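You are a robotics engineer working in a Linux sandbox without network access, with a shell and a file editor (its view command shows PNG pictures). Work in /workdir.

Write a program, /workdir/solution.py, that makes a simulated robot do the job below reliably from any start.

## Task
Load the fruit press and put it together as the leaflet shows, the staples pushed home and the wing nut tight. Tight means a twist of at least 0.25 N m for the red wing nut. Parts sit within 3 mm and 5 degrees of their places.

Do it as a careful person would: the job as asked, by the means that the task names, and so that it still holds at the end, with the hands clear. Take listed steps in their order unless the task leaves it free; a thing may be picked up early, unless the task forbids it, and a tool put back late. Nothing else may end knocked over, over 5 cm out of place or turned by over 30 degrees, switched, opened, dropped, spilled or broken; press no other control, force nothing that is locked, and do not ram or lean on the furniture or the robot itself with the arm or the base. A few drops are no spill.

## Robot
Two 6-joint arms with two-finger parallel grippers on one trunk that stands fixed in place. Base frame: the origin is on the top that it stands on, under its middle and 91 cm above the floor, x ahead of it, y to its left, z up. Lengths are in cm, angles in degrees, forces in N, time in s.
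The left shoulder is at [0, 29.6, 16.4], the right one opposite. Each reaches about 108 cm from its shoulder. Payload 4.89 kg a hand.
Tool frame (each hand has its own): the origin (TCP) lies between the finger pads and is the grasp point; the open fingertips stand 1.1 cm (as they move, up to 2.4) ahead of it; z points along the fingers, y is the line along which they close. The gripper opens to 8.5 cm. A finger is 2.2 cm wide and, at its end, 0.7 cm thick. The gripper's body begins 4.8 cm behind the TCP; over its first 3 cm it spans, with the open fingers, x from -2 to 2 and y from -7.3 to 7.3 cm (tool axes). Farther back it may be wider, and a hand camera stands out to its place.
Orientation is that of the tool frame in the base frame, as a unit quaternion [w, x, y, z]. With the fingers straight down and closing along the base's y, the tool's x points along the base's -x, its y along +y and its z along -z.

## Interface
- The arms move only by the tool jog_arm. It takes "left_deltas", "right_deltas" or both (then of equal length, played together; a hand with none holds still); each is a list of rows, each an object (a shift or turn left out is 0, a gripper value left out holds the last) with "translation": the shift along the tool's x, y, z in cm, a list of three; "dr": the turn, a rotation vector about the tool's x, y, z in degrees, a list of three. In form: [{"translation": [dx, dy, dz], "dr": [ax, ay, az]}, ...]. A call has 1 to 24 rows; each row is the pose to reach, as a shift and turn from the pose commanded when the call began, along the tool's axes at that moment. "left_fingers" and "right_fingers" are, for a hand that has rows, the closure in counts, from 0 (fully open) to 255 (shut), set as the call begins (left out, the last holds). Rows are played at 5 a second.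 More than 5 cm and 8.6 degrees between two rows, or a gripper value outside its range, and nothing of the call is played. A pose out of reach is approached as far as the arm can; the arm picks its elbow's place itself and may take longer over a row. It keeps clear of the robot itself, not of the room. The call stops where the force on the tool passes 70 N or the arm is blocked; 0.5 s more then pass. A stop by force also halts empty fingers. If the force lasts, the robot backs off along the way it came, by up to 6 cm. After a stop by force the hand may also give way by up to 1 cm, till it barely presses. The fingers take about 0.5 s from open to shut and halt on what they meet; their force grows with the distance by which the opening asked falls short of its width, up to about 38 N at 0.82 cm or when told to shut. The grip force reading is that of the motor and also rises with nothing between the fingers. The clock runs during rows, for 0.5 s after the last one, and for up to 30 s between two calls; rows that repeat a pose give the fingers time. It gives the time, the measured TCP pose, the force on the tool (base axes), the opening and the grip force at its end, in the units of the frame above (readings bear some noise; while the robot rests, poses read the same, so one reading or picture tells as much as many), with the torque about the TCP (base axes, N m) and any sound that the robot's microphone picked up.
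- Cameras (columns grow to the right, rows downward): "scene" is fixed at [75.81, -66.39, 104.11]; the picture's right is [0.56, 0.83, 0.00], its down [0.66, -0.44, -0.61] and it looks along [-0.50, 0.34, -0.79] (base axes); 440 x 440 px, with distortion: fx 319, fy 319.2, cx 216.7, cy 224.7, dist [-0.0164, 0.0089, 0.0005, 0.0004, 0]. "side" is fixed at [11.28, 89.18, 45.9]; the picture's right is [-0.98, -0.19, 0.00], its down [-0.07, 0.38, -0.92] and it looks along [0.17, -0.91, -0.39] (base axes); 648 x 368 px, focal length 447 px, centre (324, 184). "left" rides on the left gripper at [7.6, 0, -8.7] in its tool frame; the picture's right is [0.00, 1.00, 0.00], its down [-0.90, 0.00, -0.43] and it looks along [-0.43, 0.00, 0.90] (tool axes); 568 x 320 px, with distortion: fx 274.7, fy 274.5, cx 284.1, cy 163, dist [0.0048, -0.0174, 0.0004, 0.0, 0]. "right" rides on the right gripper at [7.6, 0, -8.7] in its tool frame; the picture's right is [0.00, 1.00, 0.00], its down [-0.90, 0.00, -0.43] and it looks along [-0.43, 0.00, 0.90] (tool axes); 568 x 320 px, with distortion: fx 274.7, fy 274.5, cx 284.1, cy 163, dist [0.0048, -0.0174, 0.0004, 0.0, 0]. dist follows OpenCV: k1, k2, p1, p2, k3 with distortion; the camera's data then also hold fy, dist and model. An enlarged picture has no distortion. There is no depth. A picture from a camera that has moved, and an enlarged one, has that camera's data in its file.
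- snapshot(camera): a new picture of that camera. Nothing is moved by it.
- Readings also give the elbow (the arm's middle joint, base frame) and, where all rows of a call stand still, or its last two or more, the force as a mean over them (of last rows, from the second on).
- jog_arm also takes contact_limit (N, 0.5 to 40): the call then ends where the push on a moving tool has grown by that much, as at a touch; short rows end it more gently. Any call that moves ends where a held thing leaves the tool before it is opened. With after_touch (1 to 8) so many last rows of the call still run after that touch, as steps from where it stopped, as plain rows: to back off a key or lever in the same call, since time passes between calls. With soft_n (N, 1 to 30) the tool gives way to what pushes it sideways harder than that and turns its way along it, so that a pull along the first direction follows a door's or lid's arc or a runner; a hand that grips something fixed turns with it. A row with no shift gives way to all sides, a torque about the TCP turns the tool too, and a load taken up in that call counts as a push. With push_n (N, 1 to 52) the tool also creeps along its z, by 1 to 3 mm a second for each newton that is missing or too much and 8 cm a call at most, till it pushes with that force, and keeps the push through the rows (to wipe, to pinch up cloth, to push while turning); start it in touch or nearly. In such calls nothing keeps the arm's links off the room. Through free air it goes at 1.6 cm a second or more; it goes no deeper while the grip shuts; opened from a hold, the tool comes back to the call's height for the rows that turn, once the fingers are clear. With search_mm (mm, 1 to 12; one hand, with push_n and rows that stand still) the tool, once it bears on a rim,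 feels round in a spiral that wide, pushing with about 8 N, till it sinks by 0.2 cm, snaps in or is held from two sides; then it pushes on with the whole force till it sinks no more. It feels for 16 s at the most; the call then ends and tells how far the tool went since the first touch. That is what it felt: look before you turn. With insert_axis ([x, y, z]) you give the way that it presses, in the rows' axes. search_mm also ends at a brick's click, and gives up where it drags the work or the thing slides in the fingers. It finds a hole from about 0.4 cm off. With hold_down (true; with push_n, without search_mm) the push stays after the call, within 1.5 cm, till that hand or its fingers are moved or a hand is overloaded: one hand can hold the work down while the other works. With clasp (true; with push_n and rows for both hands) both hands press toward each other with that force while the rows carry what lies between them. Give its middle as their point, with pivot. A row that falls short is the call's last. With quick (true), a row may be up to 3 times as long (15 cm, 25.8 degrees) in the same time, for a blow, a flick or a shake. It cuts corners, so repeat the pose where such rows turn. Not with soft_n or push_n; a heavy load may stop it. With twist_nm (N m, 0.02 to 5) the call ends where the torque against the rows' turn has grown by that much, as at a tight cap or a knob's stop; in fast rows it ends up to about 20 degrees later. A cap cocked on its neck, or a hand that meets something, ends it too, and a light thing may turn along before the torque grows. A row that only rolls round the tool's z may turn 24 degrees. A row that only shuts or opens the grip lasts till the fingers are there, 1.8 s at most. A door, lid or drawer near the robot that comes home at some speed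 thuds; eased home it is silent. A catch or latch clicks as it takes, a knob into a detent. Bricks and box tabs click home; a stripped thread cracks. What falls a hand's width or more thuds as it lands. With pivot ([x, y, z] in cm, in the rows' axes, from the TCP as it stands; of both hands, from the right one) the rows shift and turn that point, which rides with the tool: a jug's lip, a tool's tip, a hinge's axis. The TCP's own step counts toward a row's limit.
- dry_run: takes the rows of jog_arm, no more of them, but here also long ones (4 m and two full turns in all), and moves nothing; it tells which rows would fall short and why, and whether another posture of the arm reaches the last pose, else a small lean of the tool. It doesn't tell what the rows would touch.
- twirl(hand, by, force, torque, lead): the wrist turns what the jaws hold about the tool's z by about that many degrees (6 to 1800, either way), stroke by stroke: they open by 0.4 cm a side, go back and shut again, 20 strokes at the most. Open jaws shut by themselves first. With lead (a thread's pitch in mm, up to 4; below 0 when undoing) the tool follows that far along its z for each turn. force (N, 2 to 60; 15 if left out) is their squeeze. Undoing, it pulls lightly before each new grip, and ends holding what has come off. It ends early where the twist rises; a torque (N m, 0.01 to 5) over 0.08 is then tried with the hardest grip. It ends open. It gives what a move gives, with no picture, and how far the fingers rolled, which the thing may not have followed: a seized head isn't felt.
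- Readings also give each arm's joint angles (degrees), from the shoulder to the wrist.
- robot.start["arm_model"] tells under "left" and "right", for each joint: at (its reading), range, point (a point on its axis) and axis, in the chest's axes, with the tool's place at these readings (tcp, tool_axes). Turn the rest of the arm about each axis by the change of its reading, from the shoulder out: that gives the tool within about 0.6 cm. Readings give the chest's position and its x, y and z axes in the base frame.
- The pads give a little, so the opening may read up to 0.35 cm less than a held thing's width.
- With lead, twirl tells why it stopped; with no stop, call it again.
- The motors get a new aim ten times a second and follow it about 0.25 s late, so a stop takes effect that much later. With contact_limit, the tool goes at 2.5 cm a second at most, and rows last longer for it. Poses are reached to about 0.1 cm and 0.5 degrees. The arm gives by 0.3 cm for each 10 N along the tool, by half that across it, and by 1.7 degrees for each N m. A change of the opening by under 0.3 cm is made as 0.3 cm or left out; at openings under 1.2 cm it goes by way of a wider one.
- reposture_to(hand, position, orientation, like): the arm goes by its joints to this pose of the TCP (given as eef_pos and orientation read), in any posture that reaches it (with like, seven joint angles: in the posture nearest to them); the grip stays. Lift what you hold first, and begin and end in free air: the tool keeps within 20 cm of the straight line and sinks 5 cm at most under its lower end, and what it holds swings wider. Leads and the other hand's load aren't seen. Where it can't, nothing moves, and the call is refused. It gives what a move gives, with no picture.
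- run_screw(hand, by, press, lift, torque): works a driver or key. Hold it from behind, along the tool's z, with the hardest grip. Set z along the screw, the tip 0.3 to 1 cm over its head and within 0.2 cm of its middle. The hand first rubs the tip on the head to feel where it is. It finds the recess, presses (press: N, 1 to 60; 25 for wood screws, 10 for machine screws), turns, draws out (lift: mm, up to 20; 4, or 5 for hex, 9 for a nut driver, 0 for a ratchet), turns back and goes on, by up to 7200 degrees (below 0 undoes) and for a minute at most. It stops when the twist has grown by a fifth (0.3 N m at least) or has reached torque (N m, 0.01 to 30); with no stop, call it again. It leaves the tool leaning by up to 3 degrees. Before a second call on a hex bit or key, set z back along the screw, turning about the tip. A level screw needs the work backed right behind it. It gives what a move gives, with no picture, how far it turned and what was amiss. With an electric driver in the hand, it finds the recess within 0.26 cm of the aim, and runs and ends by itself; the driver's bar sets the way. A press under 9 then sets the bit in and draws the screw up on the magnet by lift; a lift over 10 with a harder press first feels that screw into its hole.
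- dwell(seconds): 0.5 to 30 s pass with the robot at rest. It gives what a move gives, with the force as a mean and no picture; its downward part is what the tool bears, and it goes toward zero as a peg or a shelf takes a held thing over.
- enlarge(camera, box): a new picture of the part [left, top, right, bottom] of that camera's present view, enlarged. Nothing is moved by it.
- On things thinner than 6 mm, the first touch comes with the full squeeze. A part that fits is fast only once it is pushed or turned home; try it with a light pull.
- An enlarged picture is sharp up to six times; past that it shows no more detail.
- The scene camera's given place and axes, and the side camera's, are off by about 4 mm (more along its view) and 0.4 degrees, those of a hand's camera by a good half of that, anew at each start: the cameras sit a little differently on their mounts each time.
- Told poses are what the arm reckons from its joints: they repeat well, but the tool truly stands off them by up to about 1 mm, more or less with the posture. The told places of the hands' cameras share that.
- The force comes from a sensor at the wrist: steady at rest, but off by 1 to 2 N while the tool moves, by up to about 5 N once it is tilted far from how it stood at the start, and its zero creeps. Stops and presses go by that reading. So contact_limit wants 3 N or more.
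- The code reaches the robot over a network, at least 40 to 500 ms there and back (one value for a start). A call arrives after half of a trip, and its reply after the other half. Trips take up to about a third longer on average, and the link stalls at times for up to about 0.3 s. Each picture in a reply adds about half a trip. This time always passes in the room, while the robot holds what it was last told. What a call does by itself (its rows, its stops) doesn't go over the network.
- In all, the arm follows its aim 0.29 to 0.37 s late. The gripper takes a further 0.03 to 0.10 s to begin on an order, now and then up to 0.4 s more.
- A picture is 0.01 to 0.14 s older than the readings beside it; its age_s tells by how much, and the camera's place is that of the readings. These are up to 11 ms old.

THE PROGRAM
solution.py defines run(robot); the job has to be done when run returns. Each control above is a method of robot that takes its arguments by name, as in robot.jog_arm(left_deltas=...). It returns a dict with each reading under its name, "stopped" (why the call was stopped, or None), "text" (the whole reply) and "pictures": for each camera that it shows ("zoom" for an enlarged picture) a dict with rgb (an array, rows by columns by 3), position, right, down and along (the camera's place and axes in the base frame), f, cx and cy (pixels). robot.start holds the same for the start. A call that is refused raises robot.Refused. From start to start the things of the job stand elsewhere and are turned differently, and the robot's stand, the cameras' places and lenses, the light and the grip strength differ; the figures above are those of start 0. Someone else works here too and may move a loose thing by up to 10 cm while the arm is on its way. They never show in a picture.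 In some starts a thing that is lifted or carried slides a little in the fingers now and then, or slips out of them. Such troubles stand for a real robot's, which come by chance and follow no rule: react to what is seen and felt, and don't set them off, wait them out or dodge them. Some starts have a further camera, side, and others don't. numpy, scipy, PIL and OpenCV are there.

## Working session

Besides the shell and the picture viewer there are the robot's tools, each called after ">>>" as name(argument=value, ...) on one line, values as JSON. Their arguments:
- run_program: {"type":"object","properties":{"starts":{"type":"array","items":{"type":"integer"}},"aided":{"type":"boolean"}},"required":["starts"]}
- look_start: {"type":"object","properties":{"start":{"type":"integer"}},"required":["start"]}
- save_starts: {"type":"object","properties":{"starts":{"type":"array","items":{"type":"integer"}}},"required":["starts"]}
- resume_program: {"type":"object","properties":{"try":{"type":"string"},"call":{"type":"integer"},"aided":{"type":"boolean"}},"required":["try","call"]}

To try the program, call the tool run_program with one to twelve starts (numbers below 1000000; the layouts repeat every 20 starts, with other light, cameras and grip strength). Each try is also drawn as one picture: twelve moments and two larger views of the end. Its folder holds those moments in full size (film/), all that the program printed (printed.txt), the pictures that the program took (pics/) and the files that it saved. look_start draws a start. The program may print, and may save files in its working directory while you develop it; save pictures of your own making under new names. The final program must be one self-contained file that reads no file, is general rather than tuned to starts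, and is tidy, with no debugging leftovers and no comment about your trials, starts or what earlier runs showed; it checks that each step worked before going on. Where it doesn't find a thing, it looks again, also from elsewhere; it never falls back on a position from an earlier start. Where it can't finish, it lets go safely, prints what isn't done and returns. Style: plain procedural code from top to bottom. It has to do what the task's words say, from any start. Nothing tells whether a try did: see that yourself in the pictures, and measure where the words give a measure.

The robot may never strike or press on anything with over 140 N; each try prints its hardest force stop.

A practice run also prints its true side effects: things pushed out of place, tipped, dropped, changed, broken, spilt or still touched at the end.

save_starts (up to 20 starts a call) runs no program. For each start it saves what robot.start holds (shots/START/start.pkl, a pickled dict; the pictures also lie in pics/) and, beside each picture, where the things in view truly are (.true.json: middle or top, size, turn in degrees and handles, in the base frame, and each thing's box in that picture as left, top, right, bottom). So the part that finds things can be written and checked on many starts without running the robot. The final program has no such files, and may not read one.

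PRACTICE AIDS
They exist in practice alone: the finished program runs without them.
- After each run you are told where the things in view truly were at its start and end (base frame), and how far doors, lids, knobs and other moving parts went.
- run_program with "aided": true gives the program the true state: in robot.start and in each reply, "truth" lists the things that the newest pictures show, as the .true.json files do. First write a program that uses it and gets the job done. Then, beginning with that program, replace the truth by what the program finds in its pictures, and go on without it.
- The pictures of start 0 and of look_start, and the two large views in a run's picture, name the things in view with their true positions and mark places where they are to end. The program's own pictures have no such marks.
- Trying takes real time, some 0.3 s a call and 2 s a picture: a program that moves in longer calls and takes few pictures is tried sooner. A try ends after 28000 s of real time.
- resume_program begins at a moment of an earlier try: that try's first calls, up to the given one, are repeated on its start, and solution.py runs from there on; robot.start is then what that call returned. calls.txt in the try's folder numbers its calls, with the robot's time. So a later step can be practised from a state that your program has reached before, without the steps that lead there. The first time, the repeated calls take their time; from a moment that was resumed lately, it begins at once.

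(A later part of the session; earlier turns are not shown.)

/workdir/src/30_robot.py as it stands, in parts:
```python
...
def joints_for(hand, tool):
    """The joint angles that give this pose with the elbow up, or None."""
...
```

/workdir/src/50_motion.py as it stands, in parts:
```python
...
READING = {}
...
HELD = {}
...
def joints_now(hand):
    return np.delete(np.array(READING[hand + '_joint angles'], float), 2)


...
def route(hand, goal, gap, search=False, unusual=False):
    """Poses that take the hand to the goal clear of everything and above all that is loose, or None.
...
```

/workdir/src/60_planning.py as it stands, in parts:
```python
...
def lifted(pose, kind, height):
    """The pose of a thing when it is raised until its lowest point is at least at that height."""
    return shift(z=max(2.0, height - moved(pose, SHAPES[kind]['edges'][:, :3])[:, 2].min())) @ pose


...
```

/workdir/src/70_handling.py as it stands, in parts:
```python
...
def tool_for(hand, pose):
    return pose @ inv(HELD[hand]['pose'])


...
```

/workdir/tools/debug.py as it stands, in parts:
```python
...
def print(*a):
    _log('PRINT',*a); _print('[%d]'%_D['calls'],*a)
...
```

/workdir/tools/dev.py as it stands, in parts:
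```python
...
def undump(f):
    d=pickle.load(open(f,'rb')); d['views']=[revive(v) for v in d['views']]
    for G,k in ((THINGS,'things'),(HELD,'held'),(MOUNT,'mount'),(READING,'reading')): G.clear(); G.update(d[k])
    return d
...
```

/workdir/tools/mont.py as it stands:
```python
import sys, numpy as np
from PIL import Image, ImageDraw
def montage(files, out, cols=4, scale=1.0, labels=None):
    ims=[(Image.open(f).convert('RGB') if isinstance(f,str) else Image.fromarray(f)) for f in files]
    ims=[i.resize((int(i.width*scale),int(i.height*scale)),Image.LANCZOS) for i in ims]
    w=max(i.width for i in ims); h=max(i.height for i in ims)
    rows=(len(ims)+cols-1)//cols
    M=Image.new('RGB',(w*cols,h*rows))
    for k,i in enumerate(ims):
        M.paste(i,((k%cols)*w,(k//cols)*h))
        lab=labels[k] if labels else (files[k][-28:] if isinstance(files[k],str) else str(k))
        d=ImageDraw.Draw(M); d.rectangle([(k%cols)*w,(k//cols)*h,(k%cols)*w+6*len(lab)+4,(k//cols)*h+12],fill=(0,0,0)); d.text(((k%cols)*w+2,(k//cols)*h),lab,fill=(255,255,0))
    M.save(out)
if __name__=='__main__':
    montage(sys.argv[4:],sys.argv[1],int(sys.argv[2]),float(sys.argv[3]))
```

```bash
cd /workdir; cat tools/lg.sh; tools/lg.sh 020_start70 490 790 "stock" 220
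```

```text
#!/bin/bash
# lg.sh RUN from to [grep -v pattern]: log lines between two call numbers, shortened
awk -v a=$2 -v b=$3 '{n=substr($1,2)+0; if (substr($1,1,1)=="[" && n>=a && n<=b) print}' /workdir/runs/$1/log.txt | grep -vE "${4:-stock| pan |agreement}" | sed -E 's/ +/ /g; s/\[ /[/g; s/ \]/]/g; s/true yaw/ty/; s/; the commanded.*//; s/stopped in row//' | cut -c1-${5:-200}
[491 1077s] examine moon 2 2 0.80 [23.15 -41.18 1.02] yaw 88.2 tilt 178.8 | err [0.05 -0.08 -1.58] ty -114 tilt 0
[491 1077s] detour moon 2 None
[491 1077s] passing moon 2 left 206 (70, array([30.04, -19.25, 28.4]), array([0.69, -0.58, -0.43]), array([-0.69, 0.72, -0.07]))
[498 1100s] take moon 2 left 160 tip [0. 3.45 0.8] no 206 tilt 1 open 6.9 room 0.8 slant 8
[502 1108s] closed 5.11
[503 1108s] held moon 2 1 0.72 gap 5.11 slip [0.04 0.02 0.15] [0.03 0.06 -0.33] [23.21 -41.08 0.91] yaw 95.9 tilt 178.9 | err [0.01 0.02 -1.69] ty -114 tilt 0
[507 1118s] held moon 2 1 0.70 gap 5.11 slip [0.03 0.03 0.16] [0.1 -0.04 -0.39] [30.87 -43.26 12.42] yaw 78.0 tilt 179.1 | err [0.07 -0.06 -1.68] ty -114 tilt 0
[507 1118s] passing moon 2 left 206 (70, array([30.04, -19.25, 28.4]), array([0.69, -0.58, -0.43]), array([-0.69, 0.72, -0.07]))
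[511 1127s] held moon 2 1 0.65 gap 5.11 slip [0.14 -0.04 0.13] [0.03 -0.81 -0.16] [30. -19.28 28.33] yaw -28.6 tilt 114.6 | err [1.1 -0.88 -0.77] ty -67 tilt 65
[515 1134s] held moon 2 2 0.55 gap 5.11 slip [0.11 -0.08 -0.] [0.03 0.01 0.03] [29.88 -19.22 28.39] yaw -28.4 tilt 115.4 | err [0.88 -0.82 -0.71] ty -67 tilt 65
[517 1144s] closed 0.00
[519 1148s] PRINT the fingers did not close on the moon 2 as they should
[520 1148s] held moon 2 1 0.65 gap 5.11 slip [0.16 -0.04 0.2] [0.18 -1.24 -0.08] [30.04 -19.34 28.31] yaw -29.1 tilt 114.2 | err [1.04 -0.94 -0.79] ty -67 tilt 65
[523 1157s] held moon 2 1 0.69 gap 5.11 slip [0.09 0.01 0.18] [0.4 -1.38 -0.51] [23.12 -41.18 12.41] yaw 54.2 tilt 179.0 | err [0.02 0.02 -1.79] ty -114 tilt 1
[524 1157s] STOP left the held thing left the tool
[524 1162s] touch 3.50 [0.1 0.1 0.1]
[524 1162s] PRINT the moon 2 has slipped out
[524 1162s] fall moon 2 [23.15 -41.15 2.32] yaw 59.1 tilt 178.9 | err [1.15 -0.15 -0.28] ty -116 tilt 0
[532 1196s] SHORT left row 13 (row 13: the arm would meet the robot's body; short by 0.9 cm and 4.0 degrees) [-49.3 -52.5 122. 71.2 91.7 -116.7] [-59.8 -20.1 100.2 80.2 90.1 -29.8] room -0.5 ['run', 'run', 'build', 'surv
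[549 1229s] SHORT right row 13 (row 13: the arm would meet the robot's body; short by 1.0 cm and 4.0 degrees) [-50. -52.5 121.9 71. 91.6 -117.] [-59.8 -19.8 99.9 79.9 90. -29.9] room -0.5 ['run', 'run', 'build', 'survey'
[574 1309s] pan [32.49 -1.73 9.5] yaw -92.3 tilt 0.0 | err [-0.01 -0.03 -0.] ty -92 tilt 0 left [0. -0. -0.01] right [-0.04 0.01 0.04]
[576 1309s] seat moon 1 0.82 ok off [0.03 0.07 0.15 0.28] [-0.02 0.03 9.14] [30.3 -1.62 10.51] yaw 87.6 tilt 0.3 | err [0. -0.02 -0.09] ty 88 tilt 0
[576 1309s] === state moon 2
[587 1336s] examine moon 2 2 0.81 [22.05 -41.11 1.] yaw 61.4 tilt 178.5 | err [0.05 -0.11 -1.6] ty -116 tilt 0
[587 1336s] detour moon 2 None
[587 1336s] passing moon 2 left 204 (70, array([30.04, -19.25, 28.4]), array([0.71, -0.69, -0.1]), array([-0.69, 0.72, -0.07]))
[596 1358s] take moon 2 left 160 tip [0. 3.45 0.42] no 204 tilt 20 open 6.9 room 1.4 slant 0
[600 1367s] closed 5.07
[601 1367s] held moon 2 1 0.71 gap 5.07 slip [-0.04 0.04 0.14] [0.15 -0.01 -0.45] [22.13 -41.13 0.87] yaw 74.1 tilt 178.7 | err [0.03 -0.03 -1.73] ty -116 tilt 1
[605 1376s] held moon 2 1 0.67 gap 5.07 slip [-0.05 0.05 0.16] [0.16 0.03 -0.55] [22.09 -41.2 12.42] yaw 77.5 tilt 178.7 | err [-0.01 -0.1 -1.78] ty -116 tilt 1
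[605 1376s] passing moon 2 left 204 (70, array([30.04, -19.25, 28.4]), array([0.71, -0.69, -0.1]), array([-0.69, 0.72, -0.07]))
[607 1382s] held moon 2 1 0.68 gap 5.07 slip [0.01 -0.03 0.07] [0.15 0.34 -0.04] [29.9 -19.23 28.35] yaw -27.8 tilt 115.9 | err [1.1 -0.83 -0.75] ty -66 tilt 64
[613 1392s] held moon 2 2 0.50 gap 5.07 slip [-0.02 -0.05 0.13] [0.13 -0.3 -0.] [29.94 -19.34 28.38] yaw -28.0 tilt 115.3 | err [1.14 -0.94 -0.72] ty -66 tilt 64
[615 1401s] closed 0.00
[617 1406s] PRINT the fingers did not close on the moon 2 as they should
[618 1406s] held moon 2 1 0.66 gap 5.07 slip [0.01 -0.03 0.06] [0.18 0.16 0.09] [29.91 -19.27 28.35] yaw -27.7 tilt 115.8 | err [1.11 -0.87 -0.75] ty -66 tilt 64
[622 1418s] held moon 2 1 0.67 gap 5.07 slip [-0.08 0.05 0.21] [0.21 0.08 -0.3] [22.07 -41.15 12.34] yaw 68.4 tilt 178.2 | err [-0.03 -0.05 -1.76] ty -116 tilt 2
[625 1429s] touch -0.18 [-1.4 1.4 3.4]
[675 1565s] pan [32.49 -1.7 9.5] yaw -92.2 tilt 0.0 | err [-0.01 -0. -0.] ty -92 tilt 0 left [-0. 0. 0.] right [-0.06 0.04 0.06]
[677 1565s] seat moon 1 0.84 ok off [0.04 0.07 0.17 0.22] [-0.02 0.03 9.14] [30.3 -1.59 10.51] yaw 87.6 tilt 0.2 | err [-0. 0.01 -0.09] ty 88 tilt 0
[677 1565s] === state moon 2
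[688 1591s] examine moon 2 2 0.81 [22.07 -40.95 0.94] yaw 56.1 tilt 178.8 | err [-0.03 -0.05 -1.66] ty -116 tilt 0
[688 1591s] detour moon 2 None
[688 1591s] passing moon 2 left 205 (70, array([46.94, 16.53, 33.07]), array([-0.62, -0.78, -0.03]), array([0.55, 0.83, -0.12]))
[695 1612s] take moon 2 left 160 tip [0. 3.45 0.42] no 205 tilt 20 open 6.9 room 0.5 slant 8
[699 1620s] closed 5.07
[700 1620s] held moon 2 1 0.67 gap 5.07 slip [-0.02 -0.03 0.19] [0.11 0.66 0.59] [22.09 -40.93 0.8] yaw 35.0 tilt 178.5 | err [-0.01 -0.03 -1.8] ty -116 tilt 0
[704 1631s] held moon 2 1 0.69 gap 5.07 slip [0. 0.03 0.03] [0.33 0.27 0.36] [29.79 -43.07 12.6] yaw 65.6 tilt 178.5 | err [-0.01 0.03 -1.7] ty -116 tilt 0
[704 1631s] passing moon 2 left 205 (70, array([46.94, 16.53, 33.07]), array([-0.63, -0.78, -0.03]), array([0.55, 0.83, -0.12]))
[708 1640s] held moon 2 1 0.68 gap 5.07 slip [-0.04 0.01 0.04] [0.16 0.97 0.75] [46.99 16.51 33.09] yaw -169.0 tilt 108.2 | err [-1.21 -0.99 -0.51] ty -76 tilt 72
[715 1656s] held moon 2 2 0.59 gap 5.07 slip [0.05 -0.04 -0.03] [0.11 0.63 0.54] [47.08 16.5 33.11] yaw -169.3 tilt 108.4 | err [-1.12 -1. -0.49] ty -77 tilt 72
[717 1666s] closed 0.00
[719 1670s] PRINT the fingers did not close on the moon 2 as they should
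[720 1670s] held moon 2 1 0.70 gap 5.07 slip [-0. -0.02 0.21] [0.21 -0.05 0.4] [46.89 16.35 33.03] yaw -169.9 tilt 109.0 | err [-1.31 -1.15 -0.57] ty -77 tilt 72
[728 1702s] SHORT left row 7 (row 7: joint 3 at its end (1 is at the shoulder); short by 1.6 cm and 1.0 degrees) [-58.1 -23.7 1.4 -36.3 69.1 -28.1] [-20.2 -20.1 100.1 80. 89.8 -10.1] room -9.0 ['build', 'free_hands', 'pu
[730 1708s] SHORT left row 3 (row 3: the arm would meet the robot's body; short by 3.8 cm and 7.0 degrees) [-47.5 -30.9 16.4 -35.6 69.6 -10.2] [-20.2 -20.1 100.1 80. 89.8 -10.1] room 3.0 ['build', 'free_hands', 'put_asid
[733 1721s] STOP left the held thing left the tool
[733 1722s] travel failed [-53.1 1.1 43.1 25.7 59.7 41.1] [65.29 42.68 64.79 121.27 75.36 131.24] [-22.77 -91.59 -48.48] time: 1722.5 left_eef_pos: [45.11, 51.4, 63.99] left_orientation: [0.127, 0.726, -0.618, 0.273] lef
[733 1722s] PRINT  5 (left hand): the held thing left the tool
[733 1722s] fall moon 2 [45.89 50.03 2.41] yaw -11.8 tilt 163.3 | err [-7.91 -32.07 36.41] ty 85 tilt 120
[736 1728s] SHORT left row 13 (row 13: the arm would meet the robot's body; short by 1.0 cm and 4.0 degrees) [-49.5 -52.6 122.1 71.3 91.6 -116.5] [-60. -20. 100.1 80. 90. -30.1] room -0.6 ['run', 'run', 'build', 'survey'
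[753 1761s] SHORT right row 13 (row 13: the arm would meet the robot's body; short by 1.0 cm and 4.0 degrees) [-49.8 -52.6 122. 71.3 91.7 -116.8] [-60. -20.1 100.1 80.2 90.1 -29.9] room -0.5 ['run', 'run', 'build', 'surv
[776 1839s] pan [32.48 -1.7 9.5] yaw -92.2 tilt 0.0 | err [-0.02 0. -0.] ty -92 tilt 0 left [-0. 0. 0.01] right [-0.06 0.05 0.04]
[778 1839s] seat moon 1 0.82 ok off [0.03 0.07 0.16 0.24] [-0.01 0.03 9.14] [30.29 -1.6 10.52] yaw 87.6 tilt 0.2 | err [-0.01 0. -0.08] ty 88 tilt 0
[778 1839s] === state moon 2
[785 1858s] poor fit moon 2 0.43 [44.4 21.45 -1.38] yaw 153.3 tilt 146.6 | err [14.1 23.05 -11.98] ty 88 tilt 0
[785 1858s] examine moon 2 2 0.43 [44.4 21.45 -1.38] yaw 153.3 tilt 146.6 | err [14.1 23.05 -11.98] ty 88 tilt 0
[785 1858s] detour moon 2 None
[785 1858s] PRINT there is no way to take the moon 2
```

```bash
cd /workdir; tools/lg.sh 020_start28 470 860 "stock (half|staple|bag|block|board|leaf|pan)" 220
```

```text
[470 953s] held moon 1 1 0.73 gap 5.12 slip [-0.04 -0. 0.22] [0.11 -0.15 -0.43] [29.98 -23.04 0.96] yaw 87.7 tilt 178.9 | err [-0.02 -0.14 -1.64] ty -137 tilt 0
[474 961s] held moon 1 1 0.70 gap 5.12 slip [-0.02 0.01 0.27] [0.25 -1.06 -0.96] [29.98 -23.03 12.36] yaw -20.7 tilt 179.0 | err [-0.02 -0.13 -1.74] ty -137 tilt 0
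[474 961s] passing moon 1 left 206 (126, array([36.97, -24.28, 23.44]), array([0.55, -0.72, -0.42]), array([-0.39, 0.92, -0.01]))
[477 974s] held moon 1 1 0.74 gap 5.12 slip [-0.04 -0.02 0.26] [0.14 -0.92 -0.67] [37.01 -24.27 23.43] yaw 160.5 tilt 115.2 | err [1.01 -1.17 -0.77] ty 72 tilt 65
[481 982s] held moon 1 2 0.59 gap 5.12 slip [0.01 0.05 -0.15] [0.27 -0.84 -0.55] [36.72 -24.04 23.61] yaw 160.7 tilt 115.0 | err [0.72 -0.94 -0.59] ty 72 tilt 65
[483 990s] closed 0.00
[485 995s] PRINT the fingers did not close on the moon 1 as they should
[486 995s] held moon 1 1 0.71 gap 5.12 slip [-0.05 -0.01 0.19] [0.14 -0.31 -0.48] [36.97 -24.26 23.46] yaw 160.2 tilt 114.7 | err [0.97 -1.16 -0.74] ty 72 tilt 65
[491 1013s] held moon 1 1 0.70 gap 5.12 slip [-0.05 -0. 0.29] [0.29 -0.99 -0.97] [30.03 -23.03 12.39] yaw -17.0 tilt 179.2 | err [-0.07 -0.13 -1.71] ty -137 tilt 0
[494 1024s] touch -0.27 [-0.2 -0.1 3.1]
[529 1089s] stock plate 0.58 [46.22 -36.86 1.01] yaw 121.4 tilt 179.0 | err [-0.08 0.14 -1.39] ty -80 tilt 0
[529 1089s] stock nut 0.44 [33.5 -34.97 2.97] yaw -0.6 tilt 0.5 | err [-0. 0.13 0.27] ty 0 tilt 0
[529 1089s] stock washer 0.43 [33.44 -41.73 2.41] yaw -0.2 tilt 1.8 | err [-0.06 0.17 0.21] ty -90 tilt 0
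[529 1089s] stock moon 1 0.50 [14.2 -19.85 1.56] yaw 106.2 tilt 0.8 | err [0. 0.15 0.16] ty 106 tilt 0
[529 1089s] stock moon 2 0.46 [30.09 -22.8 1.14] yaw 26.3 tilt 178.9 | err [-0.11 0.1 -1.46] ty -138 tilt 0
[535 1129s] pan [37.09 -0.56 9.5] yaw -88.9 tilt 0.0 | err [0.09 -0.06 0.] ty -89 tilt 0 left [0. -0. 0.02] right [0.16 -0.01 0.02]
[537 1129s] seat staple 1 0.82 ok off [0.11 0. 0.17 1.24] [8.27 0.1 9.27] [38.6 -8.76 11.67] yaw -88.7 tilt 1.2 | err [0.1 -0.16 -0.03] ty 91 tilt 0
[542 1144s] pan [37.1 -0.64 9.5] yaw -88.9 tilt 0.0 | err [0.1 -0.14 0.] ty -89 tilt 0 left [0. -0. 0.06] right [0.38 -0.21 0.01]
[544 1144s] seat staple 2 0.77 ok off [0.13 0.01 0.98 1.7] [-8.26 0.16 9.26] [38.28 7.67 11.66] yaw -87.9 tilt 1.7 | err [0.18 -0.13 -0.04] ty 92 tilt 0
[544 1144s] === state moon 1
[552 1161s] examine moon 1 2 0.74 [14.14 -19.84 1.57] yaw 106.1 tilt 0.4 | err [-0.06 0.16 0.17] ty 106 tilt 0
[554 1168s] take moon 1 right 60 tip [0.5 3.17 1.97] no 126 tilt 30 open 3.2 room 3.0 slant 0
[558 1176s] closed 1.27
[559 1176s] held moon 1 1 0.74 gap 1.27 slip [-0.17 0.03 0.21] [-0.23 -0.8 0.78] [14.07 -19.82 1.26] yaw 105.7 tilt 1.0 | err [-0.03 0.18 -0.14] ty 106 tilt 0
[563 1184s] held moon 1 1 0.75 gap 1.27 slip [-0.16 0.04 0.26] [-0.07 -1.02 0.63] [14.04 -19.93 12.41] yaw 105.9 tilt 1.3 | err [-0.06 0.17 -0.19] ty 106 tilt 0
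[570 1199s] pan [37. -0.54 9.5] yaw -88.9 tilt 0.0 | err [0. -0.04 0.] ty -89 tilt 0 right [-0. 0. 0.03] left [-0.03 0.07 0.09]
[572 1199s] held moon 1 2 0.78 gap 1.27 slip [-0.1 0.01 0.16] [0.09 0.99 0.26] [42.28 -0.47 23.06] yaw -88.4 tilt 2.0 | err [-0.02 -0.07 -0.04] ty -88 tilt 1
[576 1206s] pan [37.06 -0.52 9.5] yaw -88.9 tilt 0.0 | err [0.06 -0.02 0.] ty -89 tilt 0 right [-0. -0. 0.01] left [0.02 0.09 0.07]
[578 1206s] held moon 1 2 0.78 gap 1.27 slip [-0.03 0.05 0.18] [-0.14 0.21 0.09] [42.27 -0.33 15.2] yaw -88.9 tilt 0.9 | err [0.07 -0.03 -0.1] ty -89 tilt 1
[583 1219s] touch 0.03 [-0.3 0.6 1.8]
[585 1219s] held moon 1 2 0.82 gap 1.27 slip [-0.08 0.03 0.28] [-0.31 0.11 0.16] [41.76 -0.3 10.51] yaw -89.0 tilt 0.3 | err [0.06 0. -0.09] ty -89 tilt 0
[585 1219s] seat moon 1 0.82 ok off [0. 0.08 0.15 0.3] [-0.13 -0.01 9.11] [41.76 -0.3 10.51] yaw -89.0 tilt 0.3 | err [0.06 0. -0.09] ty -89 tilt 0
[589 1224s] pan [37.04 -0.5 9.5] yaw -88.9 tilt 0.0 | err [0.04 -0. 0.] ty -89 tilt 0 right [-0. -0. 0.02] left [0.02 0.11 0.07]
[591 1224s] seat moon 1 0.87 ok off [0.13 0.13 0.09 0.28] [-0.13 -0. 9.07] [41.75 -0.28 10.45] yaw -89.0 tilt 0.3 | err [0.05 0.02 -0.15] ty -89 tilt 0
[593 1230s] === state moon 2
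[598 1241s] examine moon 2 2 0.63 [30.22 -22.81 0.99] yaw 17.5 tilt 170.2 | err [0.02 0.09 -1.61] ty -138 tilt 0
[598 1241s] detour moon 2 None
[598 1241s] PRINT there is no way to take the moon 2
[600 1245s] SHORT left row 13 (row 13: the arm would meet the robot's body; short by 1.1 cm and 5.0 degrees) [-50.3 -52.8 121.9 71.1 91.5 -116.7] [-59.8 -19.9 99.8 79.9 90. -30.] room -0.6 ['run', 'run', 'build', 'survey
[617 1274s] SHORT right row 13 (row 13: the arm would meet the robot's body; short by 1.0 cm and 4.0 degrees) [-49.9 -52.8 122.1 71.3 91.6 -116.8] [-60.1 -20.2 100.2 80.1 89.9 -29.7] room -0.6 ['run', 'run', 'build', 'su
[632 1299s] stock moon 1 0.87 [41.75 -0.28 10.45] yaw -89.0 tilt 0.3 | err [0.05 0.02 -0.15] ty -89 tilt 0
[632 1299s] stock plate 0.62 [46.22 -36.86 0.98] yaw 149.5 tilt 178.9 | err [-0.08 0.14 -1.42] ty -80 tilt 0
[632 1299s] stock nut 0.45 [33.5 -34.95 2.92] yaw -0.4 tilt 1.0 | err [0. 0.15 0.22] ty 0 tilt 0
[632 1299s] stock washer 0.48 [33.45 -41.75 2.35] yaw 0.4 tilt 2.0 | err [-0.05 0.15 0.15] ty -90 tilt 0
[632 1299s] stock moon 2 0.43 [30.13 -22.78 2.78] yaw -138.3 tilt 1.5 | err [-0.07 0.12 0.18] ty -138 tilt 0
[638 1339s] pan [37.09 -0.57 9.5] yaw -88.9 tilt 0.0 | err [0.09 -0.07 0.] ty -89 tilt 0 left [-0. -0. 0.02] right [0.2 0.01 0.02]
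[640 1339s] seat moon 1 0.82 ok off [0.13 0.1 0.16 0.22] [-0.13 0. 9.09] [41.8 -0.35 10.48] yaw -89.1 tilt 0.2 | err [0.1 -0.05 -0.12] ty -89 tilt 0
[640 1339s] === state moon 2
[649 1365s] examine moon 2 2 0.79 [30.17 -22.81 2.72] yaw -138.1 tilt 0.9 | err [-0.03 0.09 0.12] ty -138 tilt 0
[651 1373s] take moon 2 right 60 tip [-0.5 3.17 1.97] no 70 tilt 29 open 3.2 room 3.0 slant 0
[655 1381s] closed 1.32
[656 1381s] held moon 2 1 0.80 gap 1.32 slip [-0.06 0.06 0.22] [-0.33 -1.04 0.03] [30.09 -22.96 2.54] yaw -138.0 tilt 0.7 | err [-0.01 -0.16 -0.06] ty -138 tilt 0
[660 1388s] held moon 2 1 0.78 gap 1.32 slip [-0.13 0.04 0.3] [-0.44 -0.79 0.34] [30.02 -22.99 12.43] yaw -138.3 tilt 0.5 | err [-0.18 -0.19 -0.07] ty -138 tilt 0
[669 1408s] pan [36.91 -0.34 9.5] yaw -88.9 tilt 0.0 | err [-0.09 0.16 0.] ty -89 tilt 0 right [0. -0. -0.04] left [-0.23 0.27 0.04]
[671 1408s] held moon 2 2 0.83 gap 1.32 slip [-0.08 0.07 0.18] [-0.64 -0.5 0.4] [34.35 -0.7 22.92] yaw 91.4 tilt 0.4 | err [-0.05 0.2 0.02] ty 92 tilt 0
[675 1415s] pan [36.94 -0.31 9.5] yaw -88.9 tilt 0.0 | err [-0.06 0.19 0.] ty -89 tilt 0 right [0. 0. -0.11] left [-0.2 0.31 0.04]
[677 1415s] held moon 2 2 0.82 gap 1.32 slip [-0.1 0.06 0.23] [-0.84 -0.51 0.59] [34.2 -0.35 15.2] yaw 90.8 tilt 0.4 | err [-0.1 0.15 -0.] ty 91 tilt 0
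[682 1427s] touch -0.01 [0. 0.1 0.4]
[684 1427s] held moon 2 2 0.65 gap 1.32 slip [-0.04 0.07 0.32] [-0.73 -0.82 0.53] [34.76 -0.3 10.48] yaw 90.9 tilt 0.5 | err [-0.04 0.2 -0.12] ty 91 tilt 0
[684 1427s] seat moon 2 0.65 ok off [0.04 0.11 0.2 0.48] [-0.05 0.03 9.09] [34.76 -0.3 10.48] yaw 90.9 tilt 0.5 | err [-0.04 0.2 -0.12] ty 91 tilt 0
[688 1433s] pan [36.94 -0.31 9.5] yaw -88.9 tilt 0.0 | err [-0.06 0.19 0.] ty -89 tilt 0 right [0. 0. -0.1] left [-0.2 0.31 0.04]
[690 1433s] seat moon 2 0.80 ok off [0.08 0.1 0.1 0.16] [-0.07 0.02 9.1] [34.74 -0.28 10.48] yaw 91.0 tilt 0.2 | err [-0.06 0.22 -0.12] ty 91 tilt 0
[690 1433s] === state block 1
[697 1448s] examine block 1 2 0.84 [14.23 7.61 1.15] yaw 9.6 tilt 178.0 | err [0.03 -0.09 -0.05] ty 1 tilt 0
[706 1469s] take block 1 right 110 tip [-0. 2.3 1.86] no 268 tilt 10 open 4.0 room 3.0 slant 0
[710 1477s] closed 2.21
[711 1477s] held block 1 1 0.75 gap 2.21 slip [0.01 0.07 0.01] [0.16 -0.69 0.44] [14.32 7.6 1.13] yaw -47.3 tilt 178.9 | err [0.12 -0.1 -0.07] ty 1 tilt 1
[715 1485s] held block 1 1 0.77 gap 2.21 slip [0.01 0.06 -0.] [0.14 -1.07 0.47] [14.24 7.62 12.26] yaw -78.0 tilt 178.7 | err [0.04 -0.08 -0.04] ty 1 tilt 1
[720 1500s] pan [36.81 -0.51 9.5] yaw -88.9 tilt 0.0 | err [-0.19 -0.01 0.] ty -89 tilt 0 right [0. -0. -0.01] left [-0.25 0.1 0.07]
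[722 1500s] held block 1 2 0.76 gap 2.21 slip [-0.22 0.03 -0.04] [0.21 -0.34 0.31] [37.95 2.47 22.79] yaw 81.4 tilt 179.2 | err [-0.25 -0.03 -0.01] ty -89 tilt 1
[726 1508s] pan [36.83 -0.5 9.5] yaw -88.8 tilt 0.0 | err [-0.17 0. 0.] ty -89 tilt 0 right [0. -0. -0.06] left [-0.23 0.12 0.08]
[728 1508s] held block 1 2 0.77 gap 2.21 slip [-0.2 0.02 -0.02] [0.36 -0.32 0.23] [38.03 2.34 14.43] yaw -9.9 tilt 179.7 | err [-0.27 0.04 -0.07] ty -89 tilt 0
[731 1514s] touch -0.00 [0.5 -1.5 1.]
[733 1514s] held block 1 2 0.76 gap 2.21 slip [-0.17 0.04 -0.01] [0.33 0.18 0.3] [38.09 1.88 13.18] yaw 153.6 tilt 179.6 | err [-0.21 -0.02 -0.12] ty -89 tilt 0
[733 1514s] seat block 1 0.76 ok off [0.06 0.02 0.12 0.35] [-2.34 0.05 14.38] [38.09 1.88 13.18] yaw 153.6 tilt 179.6 | err [-0.21 -0.02 -0.12] ty -89 tilt 0
[737 1519s] pan [36.83 -0.5 9.5] yaw -88.8 tilt 0.0 | err [-0.17 -0. 0.] ty -89 tilt 0 right [0. -0. -0.04] left [-0.24 0.11 0.06]
[739 1519s] seat block 1 0.82 ok off [0.13 0.11 0.33 2.55] [-2.36 0.12 14.29] [38.16 1.83 13.09] yaw -62.1 tilt 177.5 | err [-0.14 -0.07 -0.11] ty -89 tilt 0
[741 1524s] === state block 2
[750 1544s] examine block 2 2 0.82 [17.43 21.21 1.9] yaw 56.1 tilt 11.5 | err [0.03 0.01 -0.1] ty -123 tilt 11
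[752 1549s] take block 2 left 60 tip [0. -2.3 0.54] no 56 tilt 7 open 4.0 room 2.0 slant 0
[756 1556s] closed 2.21
[757 1556s] held block 2 1 0.69 gap 2.21 slip [-0.03 -0.07 -0.1] [-0.15 0.26 -0.02] [17.41 21.15 1.96] yaw 56.2 tilt 11.5 | err [0.01 -0.05 -0.04] ty -123 tilt 11
[761 1564s] held block 2 1 0.68 gap 2.21 slip [-0.02 -0.08 -0.06] [-0.16 0.47 0.06] [17.39 21.15 12.94] yaw 56.2 tilt 11.5 | err [-0.01 -0.05 -0.06] ty -123 tilt 12
[765 1572s] pan [37.06 -0.58 9.5] yaw -88.9 tilt 0.0 | err [0.06 -0.08 0.] ty -89 tilt 0 left [-0. 0. 0.02] right [0.18 -0.38 -0.11]
[767 1572s] held block 2 2 0.77 gap 2.21 slip [-0.09 -0.07 -0.04] [-0.24 0.31 -0.03] [38.21 -3.34 22.66] yaw 91.2 tilt 0.1 | err [0.11 -0.14 -0.04] ty -89 tilt 1
[771 1580s] pan [37.07 -0.59 9.5] yaw -88.9 tilt 0.0 | err [0.07 -0.09 0.] ty -89 tilt 0 left [0. -0. -0.02] right [0.18 -0.42 -0.09]
[773 1580s] held block 2 2 0.79 gap 2.21 slip [-0.02 -0.08 -0.06] [-0.38 -0.14 -0.01] [38.37 -3.38 14.35] yaw 91.1 tilt 0.4 | err [0.07 -0.08 -0.05] ty -89 tilt 1
[776 1586s] touch -0.03 [0.6 -0.1 1.]
[778 1586s] held block 2 2 0.75 gap 2.21 slip [-0.03 -0.07 -0.03] [-0.46 -0.26 0.05] [38.39 -2.96 13.15] yaw 91.1 tilt 0.1 | err [0.09 -0.06 -0.05] ty -89 tilt 1
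[778 1586s] seat block 2 0.75 ok off [0.07 0.05 0.09 0.1] [2.39 0.03 11.95] [38.39 -2.96 13.15] yaw 91.1 tilt 0.1 | err [0.09 -0.06 -0.05] ty -89 tilt 1
[782 1590s] pan [37.04 -0.57 9.5] yaw -88.9 tilt 0.0 | err [0.04 -0.07 0.] ty -89 tilt 0 left [-0. -0. 0.02] right [0.15 -0.38 -0.1]
[784 1590s] seat block 2 0.79 ok off [0.04 0.14 0.05 4.39] [2.25 0.04 11.87] [38.38 -2.88 13.06] yaw 91.1 tilt 4.4 | err [0.08 0.02 -0.14] ty -89 tilt 0
[786 1596s] === state plate
[793 1611s] examine plate 2 0.77 [46.3 -36.95 0.97] yaw 145.6 tilt 178.6 | err [0. 0.05 -1.43] ty -80 tilt 0
[793 1611s] detour plate None
[793 1611s] PRINT there is no way to take the plate
[829 1674s] stock moon 1 0.82 [41.75 -0.35 10.48] yaw -89.0 tilt 0.2 | err [0.05 -0.05 -0.12] ty -89 tilt 0
[829 1674s] stock moon 2 0.80 [34.84 -0.53 10.48] yaw 91.0 tilt 0.2 | err [0.04 -0.03 -0.12] ty 91 tilt 0
[829 1674s] stock plate 0.60 [46.19 -36.87 0.96] yaw 95.1 tilt 178.9 | err [-0.11 0.13 -1.44] ty -80 tilt 0
[829 1674s] stock nut 0.45 [33.47 -34.95 2.92] yaw -0.4 tilt 0.3 | err [-0.03 0.15 0.22] ty 0 tilt 0
[829 1674s] stock washer 0.48 [33.44 -41.73 2.35] yaw -3.0 tilt 1.6 | err [-0.06 0.17 0.15] ty -90 tilt 0
[835 1716s] pan [37. -0.63 9.5] yaw -88.9 tilt 0.0 | err [0. -0.13 0.] ty -89 tilt 0 left [0. -0. 0.05] right [-0.18 -0.24 0.]
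[837 1716s] seat block 1 0.81 ok off [0.16 0.09 0.01 2.58] [-2.37 0.16 14.3] [38.37 1.72 13.11] yaw -93.9 tilt 177.4 | err [0.07 -0.18 -0.09] ty -89 tilt 0
[841 1722s] pan [36.92 -0.54 9.5] yaw -88.9 tilt 0.0 | err [-0.08 -0.04 0.] ty -89 tilt 0 left [0. -0. 0.02] right [-0.27 -0.23 0.]
[843 1722s] seat block 2 0.82 ok off [0.11 0.11 0.01 0.24] [2.4 0.08 11.89] [38.3 -2.91 13.09] yaw 91.1 tilt 0.2 | err [0. -0.01 -0.11] ty -89 tilt 0
[843 1722s] === state plate
[851 1743s] examine plate 2 0.76 [46.29 -36.94 0.99] yaw 148.5 tilt 178.4 | err [-0.01 0.06 -1.41] ty -80 tilt 0
[851 1743s] detour plate None
[851 1743s] PRINT there is no way to take the plate
```

```bash
cd /workdir; tools/lg.sh 020_start44 112 150 "stock" 200; echo; tools/lg.sh 020_start44 720 748 "stock" 200; echo; tools/lg.sh 020_start70 105 135 "stock" 200; grep -h "stock board" runs/020_start70/log.txt runs/020_start28/log.txt | cut -c1-120 | head -20
```

```text
[114 284s] examine bag 2 2 0.71 [54.49 -34.2 2.48] yaw 75.9 tilt 1.2 | err [-0.01 0.1 -0.12] ty 76 tilt 0
[116 287s] take bag 2 right 60 tip [-2.2 3.32 1.88] no 97 tilt 16 open 6.4 room 3.0 slant 0
[120 295s] closed 4.56
[121 295s] held bag 2 1 0.72 gap 4.56 slip [0.19 -0. 0.03] [-0.61 0.74 0.28] [54.45 -34.07 2.54] yaw 75.7 tilt 1.5 | err [0.05 0.13 -0.06] ty 76 tilt 0
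[125 304s] held bag 2 1 0.69 gap 4.56 slip [0.14 -0.01 0.06] [-0.66 1.11 0.26] [54.45 -34.07 13.63] yaw 75.8 tilt 1.6 | err [0.05 0.13 -0.07] ty 76 tilt 0
[134 322s] pan [36.45 -2.24 9.5] yaw -85.4 tilt 0.0 | err [-0.05 0.06 -0.] ty -85 tilt 0 right [-0. -0. 0.03] left [0.01 -0.04 -0.02]
[136 322s] held bag 2 2 0.72 gap 4.56 slip [0.33 -0.01 -0.23] [-0.79 -4.89 0.51] [33.93 -2.6 24.15] yaw 94.5 tilt 6.0 | err [0.03 0. 0.15] ty 93 tilt 6
[136 322s] PRINT the bag 2 has turned too far in the fingers
[140 329s] held bag 2 1 0.66 gap 4.56 slip [0.56 -0.14 -0.13] [-1.53 -8.65 3.37] [33.9 -2.47 25.96] yaw 91.6 tilt 9.7 | err [0. 0.13 -0.14] ty 93 tilt 6
[146 344s] held bag 2 1 0.69 gap 4.56 slip [0.62 -0.14 -0.08] [-1.51 -8.88 3.18] [54.53 -34.16 13.62] yaw 76.1 tilt 1.1 | err [0.03 0.14 -0.08] ty 77 tilt 4
[149 352s] STOP right the force on the tool changed by as much as F [-0.8, 1.3, -0.2] T [-0.29, -0.1, -0.06] gap 4.56
[149 355s] touch 0.15 [-0.8 1.3 -0.2]

[722 1465s] pan [36.38 -2.25 9.5] yaw -85.4 tilt 0.0 | err [-0.12 0.05 -0.] ty -85 tilt 0 left [-0. 0. 0.] right [0.01 -0.01 0.08]
[724 1465s] seat washer 0.81 ok off [0.03 0.04 1.46 0.86] [0.01 -0.03 16.76] [37.6 -2.16 16.96] yaw -86.9 tilt 0.9 | err [-0.1 0.04 -0.04] ty -179 tilt 0
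[724 1465s] === state nut
[730 1483s] examine nut 2 0.80 [32.42 -33.92 2.69] yaw -1.2 tilt 0.2 | err [-0.08 0.08 -0.01] ty -1 tilt 0
[732 1486s] take nut right 60 tip [0. 0. 0.8] no 4 tilt 0 open 5.1 room 2.2 slant 0
[736 1494s] closed 3.32
[737 1494s] held nut 1 0.67 gap 3.32 slip [0.12 -0.04 -0.07] [0.03 -0.01 0.22] [32.34 -33.97 2.65] yaw -1.3 tilt 0.2 | err [-0.06 -0.07 -0.05] ty -1 tilt 0
[739 1497s] STOP right the held thing left the tool
[739 1498s] PRINT the right hand was stopped lifting the nut
[739 1498s] fall nut [32.33 -33.95 2.42] yaw -1.3 tilt 0.1 | err [-0.17 -0.15 -0.28] ty -2 tilt 0
[743 1506s] SHORT left row 13 (row 13: the arm would meet the robot's body; short by 1.0 cm and 4.0 degrees) [-49.5 -52.7 122.1 71.3 91.7 -116.6] [-59.7 -19.8 99.9 79.9 90.2 -29.9] room -0.6 ['run', '

[105 269s] seat bag 1 0.76 ok off [0.05 0.01 0.1 0.67] [0.09 -0.01 3.99] [30.34 -1.77 6.58] yaw 87.5 tilt 0.7 | err [0.04 -0.17 -0.02] ty 88 tilt 0
[105 269s] === state bag 2
[110 284s] examine bag 2 2 0.68 [16.17 -20.72 2.55] yaw -153.4 tilt 0.2 | err [-0.03 -0.02 -0.05] ty -153 tilt 0
[117 303s] take bag 2 left 110 tip [-2.2 3.32 1.88] no 97 tilt 15 open 6.4 room 3.0 slant 0
[121 311s] closed 4.59
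[122 311s] held bag 2 1 0.69 gap 4.59 slip [0.04 -0.08 0.01] [-0.43 -0.44 0.15] [16.12 -20.77 2.63] yaw -153.6 tilt 0.8 | err [-0.08 0.03 0.03] ty -153 tilt 0
[125 317s] STOP left the held thing left the tool
[125 319s] PRINT the left hand was stopped lifting the bag 2
[125 319s] fall bag 2 [16.18 -20.81 2.78] yaw -153.6 tilt 0.8 | err [-0.32 0.09 0.18] ty -159 tilt 0
[34 63s] stock board 1 0.46 [34.25 31.91  0.6 ] yaw 99.3 tilt 0.0
[34 63s] stock board 2 0.39 [ 36.03 -31.55   0.6 ] yaw 89.1 tilt 0.0
[63 160s] stock board 1 0.49 [34.22 31.92  0.6 ] yaw 99.5 tilt 0.0
[63 160s] stock board 2 0.41 [ 36.05 -31.53   0.6 ] yaw 89.1 tilt 0.0
[167 402s] stock board 1 0.48 [34.22 31.92  0.6 ] yaw 99.5 tilt 0.0
[167 402s] stock board 2 0.44 [ 36.06 -31.54   0.6 ] yaw 89.1 tilt 0.0
[564 1257s] stock board 1 0.51 [34.25 31.91  0.6 ] yaw 99.5 tilt 0.0
[564 1257s] stock board 2 0.47 [ 36.05 -31.52   0.6 ] yaw 89.0 tilt 0.0
[667 1514s] stock board 1 0.54 [34.22 31.92  0.6 ] yaw 99.5 tilt 0.0
[667 1514s] stock board 2 0.45 [ 36.04 -31.53   0.6 ] yaw 89.0 tilt 0.0
[768 1789s] stock board 1 0.52 [ 36.05 -31.53   0.6 ] yaw 89.1 tilt 0.0
[768 1789s] stock board 2 0.51 [34.25 31.93  0.6 ] yaw 99.5 tilt 0.0
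[825 1935s] stock board 1 0.52 [34.23 31.94  0.6 ] yaw 99.6 tilt 0.0
[825 1935s] stock board 2 0.51 [ 36.07 -31.53   0.6 ] yaw 89.1 tilt 0.0
[873 2069s] stock board 1 0.55 [ 36.09 -31.51   0.6 ] yaw 89.0 tilt 0.0
[873 2069s] stock board 2 0.49 [34.25 31.9   0.6 ] yaw 99.5 tilt 0.0
[933 2221s] stock board 1 0.51 [34.25 31.92  0.6 ] yaw 99.5 tilt 0.0
[933 2221s] stock board 2 0.51 [ 36.07 -31.54   0.6 ] yaw 89.0 tilt 0.0
[36 60s] stock board 1 0.51 [34.54 27.55  0.6 ] yaw 87.6 tilt 0.0
[36 60s] stock board 2 0.34 [ 35.01 -31.3    0.6 ] yaw 90.2 tilt 0.0
```

```bash
cd /workdir; cat tools/dev.py tools/sub.py tools/j.py; ls tools; sed -n 720,736p runs/020_start70/calls.txt | cut -c1-200
```

```text
import glob, json, pickle, sys, time, os
sys.path.insert(0,'/workdir/tools')
from mont import montage
for _f in sorted(glob.glob('/workdir/src/[0-9]*.py')):
    exec(compile(open(_f).read(), _f, 'exec'))
np.set_printoptions(precision=2, suppress=True, linewidth=170)
KIND={'fruit press pan':'pan','press basket half':'half','basket staple':'staple','apple pulp bag':'bag','half moon board':'moon','pressing block':'block','pressure plate':'plate','brass thrust washer':'washer','red wing nut':'nut','fruit press leaflet':'leaflet'}
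def truth(i):
    seen={}
    for f in glob.glob(f'/workdir/shots/{i%20}/pics/*.true.json'):
        for t in json.load(open(f))['things']:
            if t['name'] in KIND: seen[(t['name'],tuple(t['centre']))]=dict(t,kind=KIND[t['name']])
    return list(seen.values())
def true_pose(t):
    R=turn(z=t['yaw']); m=SHAPES[t['kind']]['middle'] if t['kind']!='pan' else np.array([0,-1.25,9.5])
    return shift(*t['centre'])@R@shift(*-m)
def load(path,hand=None):
    z=pickle.load(open(path,'rb'))
    return view_of(z,hand or ('left' if 'left' in os.path.basename(path) else 'right'))
def overlay(view,items,k=2,gam=0.7,blockers=(),crop=None):
    im=cv2.resize((255*(view['rgb']/255.)**gam).astype(np.uint8),None,fx=k,fy=k,interpolation=cv2.INTER_CUBIC)
    allp=[]
    for shape,pose in items:
        e=visible_edges(shape,pose,view,blockers)
        px=(projected(view,moved(pose,e[:,:3]))[0]+0.5)*k-0.5; allp.append(px)
        for p in px: cv2.circle(im,(int(p[0]*16),int(p[1]*16)),14,(0,255,255),-1,cv2.LINE_AA,4)
    if crop and len(np.vstack(allp)):
        p=np.vstack(allp); lo=np.maximum(p.min(0)-crop,0).astype(int); hi=(p.max(0)+crop).astype(int); im=im[lo[1]:hi[1],lo[0]:hi[0]]
    return im[::-1,::-1].copy()
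SHOULDER.update(left=np.array([6,42,16.4]),right=np.array([6,-42,16.4]))
def free_mask(view):
    free=np.ones(view['rgb'].shape[:2],np.float32)
    tool=view['told']@inv(CAMERA)
    g=gripper_shape(OPEN); pts=g['edges'][:,:3]
    for planes in g['solids'][3:-1]:
        p=pts[np.abs(depth_outside(planes,pts))<0.02]
        if len(p): cv2.fillConvexPoly(free,cv2.convexHull(projected(view,moved(tool,p))[0].astype(np.int32)),0)
    return cv2.erode(free,np.ones((9,9)))
def survey_views(s):
    V=[load(f'runs/006_start{s}/{h}{j}.pkl') for h in ('left','right') for j in range(5)]
    for v in V: v['free']=free_mask(v)
    return V,[load(f'runs/006_start{s}/{h}{j}_pan.pkl') for h in ('left','right') for j in (1,2,4)]
STARTS=[0,1,3,4,5,6,8,9,10,12,13,14]
def revive(v):
    rgb=v['rgb'] if v['rgb'].ndim==3 else cv2.imdecode(v['rgb'],1)
    return {**v,'rgb':rgb,'slopes':{},**({'free':np.float32(v['free'])} if 'free' in v else {})}
def undump(f):
    d=pickle.load(open(f,'rb')); d['views']=[revive(v) for v in d['views']]
    for G,k in ((THINGS,'things'),(HELD,'held'),(MOUNT,'mount'),(READING,'reading')): G.clear(); G.update(d[k])
    return d
def err(T,kind,pose):
    c=moved(pose,SHAPES[kind]['middle'] if kind!='pan' else (0,-1.25,9.5))
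    L=[x for x in T if KIND.get(x['name'])==kind]
    if not L: return np.full(3,np.nan),None
    x=min(L,key=lambda x:norm(c-x['centre'])); return c-x['centre'],x
"""sub(file, old, new): exact single replacement in a source file"""
def sub(f,old,new,n=1):
    p='/workdir/'+f if '/' in f else '/workdir/src/'+f
    s=open(p).read()
    assert s.count(old)>=1 and (n==0 or s.count(old)==n), (f,old[:60],s.count(old))
    open(p,'w').write(s.replace(old,new))
def between(f,a,b,new):
    p='/workdir/'+f if '/' in f else '/workdir/src/'+f
    s=open(p).read(); i=s.index(a); j=s.index(b,i+1) if b else len(s)
    open(p,'w').write(s[:i]+new+s[j:])
"""j.py RUN scale n1 n2...: stacks debug overlays into v/a.png"""
import sys,glob,cv2,numpy as np
ims=[cv2.imread(f) for n in sys.argv[3:] for f in sorted(glob.glob('/workdir/runs/%s/d%03d_*.jpg'%(sys.argv[1],int(n))))]
w=max(i.shape[1] for i in ims)
im=np.vstack([np.pad(i,((0,2),(0,w-i.shape[1]),(0,0))) for i in ims]); k=float(sys.argv[2])
cv2.imwrite('/workdir/v/a.png',cv2.resize(im,None,fx=k,fy=k,interpolation=cv2.INTER_AREA))
ba.py
build.py
debug.py
dev.py
dims.json
j.py
kin_test.py
lg.sh
lib0.py
lib1.py
measure.py
mk.sh
mont.py
names.py
p_dry.py
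p_lift.py
show.py
sub.py
t_cover.py
t_plan.py
t_rel.py
t_rel_sum.py
t_stock.py
t_why.py
720 1670.3 s enlarge
721 1676.3 s jog_arm
722 1679.5 s jog_arm
723 1680.8 s dwell
724 1682.1 s jog_arm
725 1691.8 s jog_arm
726 1696.8 s jog_arm
727 1701.7 s jog_arm
728 1705.0 s jog_arm
729 1707.5 s jog_arm
730 1711.3 s jog_arm
731 1712.9 s jog_arm
732 1720.7 s jog_arm
733 1722.5 s jog_arm
734 1726.0 s jog_arm
735 1728.3 s jog_arm
736 1732.0 s jog_arm
```

```bash
cd /workdir; ls runs/020_start70 | grep -E "^f7[0-9]" ; cat > /tmp/t1.py <<'E'
exec(open('/workdir/tools/dev.py').read())
d=undump('/workdir/runs/020_start70/f720_held.pkl')
print(joints_now('left'),joints_now('right'))
READING['right_joint angles']=[-20.2,-20.1,0,100.1,80.,89.8,-10.1]
goal=tool_for('left',lifted(HELD['left']['origin'],'moon',11))
print(joints_for('left',goal))
for tm in (1682,1683,1684,1690):
    READING['time']=tm
    t=time.time(); P=route('left',goal,5.07,True); print(tm,time.time()-t,P and len(P))
    for p in (P or [])[::5]: print('  ',p[:3,3],p[:3,2],joints_for('left',p))
E
python3 /tmp/t1.py | head -90
```

```text
f700_held.pkl
f704_held.pkl
f708_held.pkl
f715_held.pkl
f720_held.pkl
f776_sight_pan.pkl
f778_check_seat.pkl
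f785_examine.pkl
[-9.1 25.7 79.9 17.9 47.6 31.5] [  29.7    5.8  134.7  222.3   63.2 -153.7]
[ 65.48  42.98  64.41 120.85  75.98 131.49]
1682 4.309778690338135 42
   [49.31 21.35 36.31] [-0.58 -0.81 -0.05] [-12.55  23.17  78.59  15.56  48.1   34.32]
   [46.36 35.26 50.44] [-0.23 -0.96 -0.18] [-35.59   7.77  73.27   4.99  49.95  46.74]
   [44.65 24.2  42.3 ] [-0.48 -0.78 -0.4 ] [-16.66   5.69  81.41  27.7   52.51  39.22]
   [43.02  5.24 38.85] [-0.55 -0.38 -0.74] [15.15 11.04 73.51 54.32 59.16 54.2 ]
   [ 38.16 -14.99  36.19] [-0.36 -0.24 -0.9 ] [39.57 20.97 64.2  77.13 65.46 62.67]
   [ 25.85 -31.41  35.75] [-0.21 -0.3  -0.93] [58.4  28.64 57.02 94.73 70.31 69.21]
   [ 17.87 -45.38  31.67] [-0.11 -0.46 -0.88] [ 69.31  41.46  47.5  112.87  74.72  76.82]
   [ 22.12 -51.86  24.95] [-0.05 -0.63 -0.77] [ 67.95  49.99  48.68 134.73  73.47 103.68]
   [ 22.45 -42.91  17.2 ] [-0.11 -0.39 -0.91] [ 65.9   44.02  62.1  125.03  75.02 128.03]
1683 0.8620150089263916 22
   [48.63 16.59 30.95] [-0.69 -0.71 -0.12] [-5.05 26.7  78.99 24.9  49.66 37.16]
   [49.32  3.18 19.63] [-0.73 -0.31 -0.62] [16.03 31.87 74.26 61.29 60.39 66.6 ]
   [ 48.45 -17.75  14.98] [-0.29 -0.17 -0.94] [37.91 37.24 69.34 99.08 71.54 97.17]
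   [ 39.41 -36.96  18.48] [ 0.08 -0.4  -0.91] [ 55.33  41.52  65.43 129.17  80.41 121.52]
   [ 24.42 -40.4   15.07] [-0.07 -0.32 -0.94] [ 64.88  43.3   64.71 123.6   78.29 131.24]
1684 3.0941855907440186 29
   [50.54 20.68 35.61] [-0.56 -0.83 -0.09] [-12.05  23.16  78.18  18.71  46.22  39.77]
   [48.06 22.76 47.79] [-0.31 -0.91 -0.27] [-18.96   6.35  76.7   17.6   40.29  65.85]
   [34.5  12.9  57.79] [-0.38 -0.85 -0.36] [-7.55 -7.28 73.17 12.17 37.51 70.94]
   [37.55 -0.95 44.69] [-0.54 -0.48 -0.69] [20.91  7.27 72.08 53.56 50.3  96.05]
   [ 35.7  -18.46  32.05] [-0.38 -0.31 -0.87] [ 41.94  21.15  71.77  87.67  61.02 115.4 ]
   [ 25.22 -34.4   22.08] [-0.19 -0.34 -0.92] [ 59.97  33.04  71.51 116.91  70.2  131.98]
1690 0.9273746013641357 21
   [47.16 16.16 34.76] [-0.68 -0.74 -0.04] [-5.4  24.98 78.77 16.5  47.97 38.32]
   [33.67  1.11 38.09] [-0.72 -0.69  0.06] [ 13.06  17.46  87.85 369.11  33.52  37.  ]
   [28.54 -7.91 26.14] [-0.9  -0.25 -0.36] [32.3  25.45 81.2  46.73 46.21 67.49]
   [ 27.77 -23.36  16.02] [-0.54 -0.06 -0.84] [ 50.77  35.21  71.85  87.99  62.78 103.11]
   [ 22.32 -40.21  15.28] [-0.13 -0.31 -0.94] [ 65.48  42.98  64.41 120.85  75.98 131.49]
```

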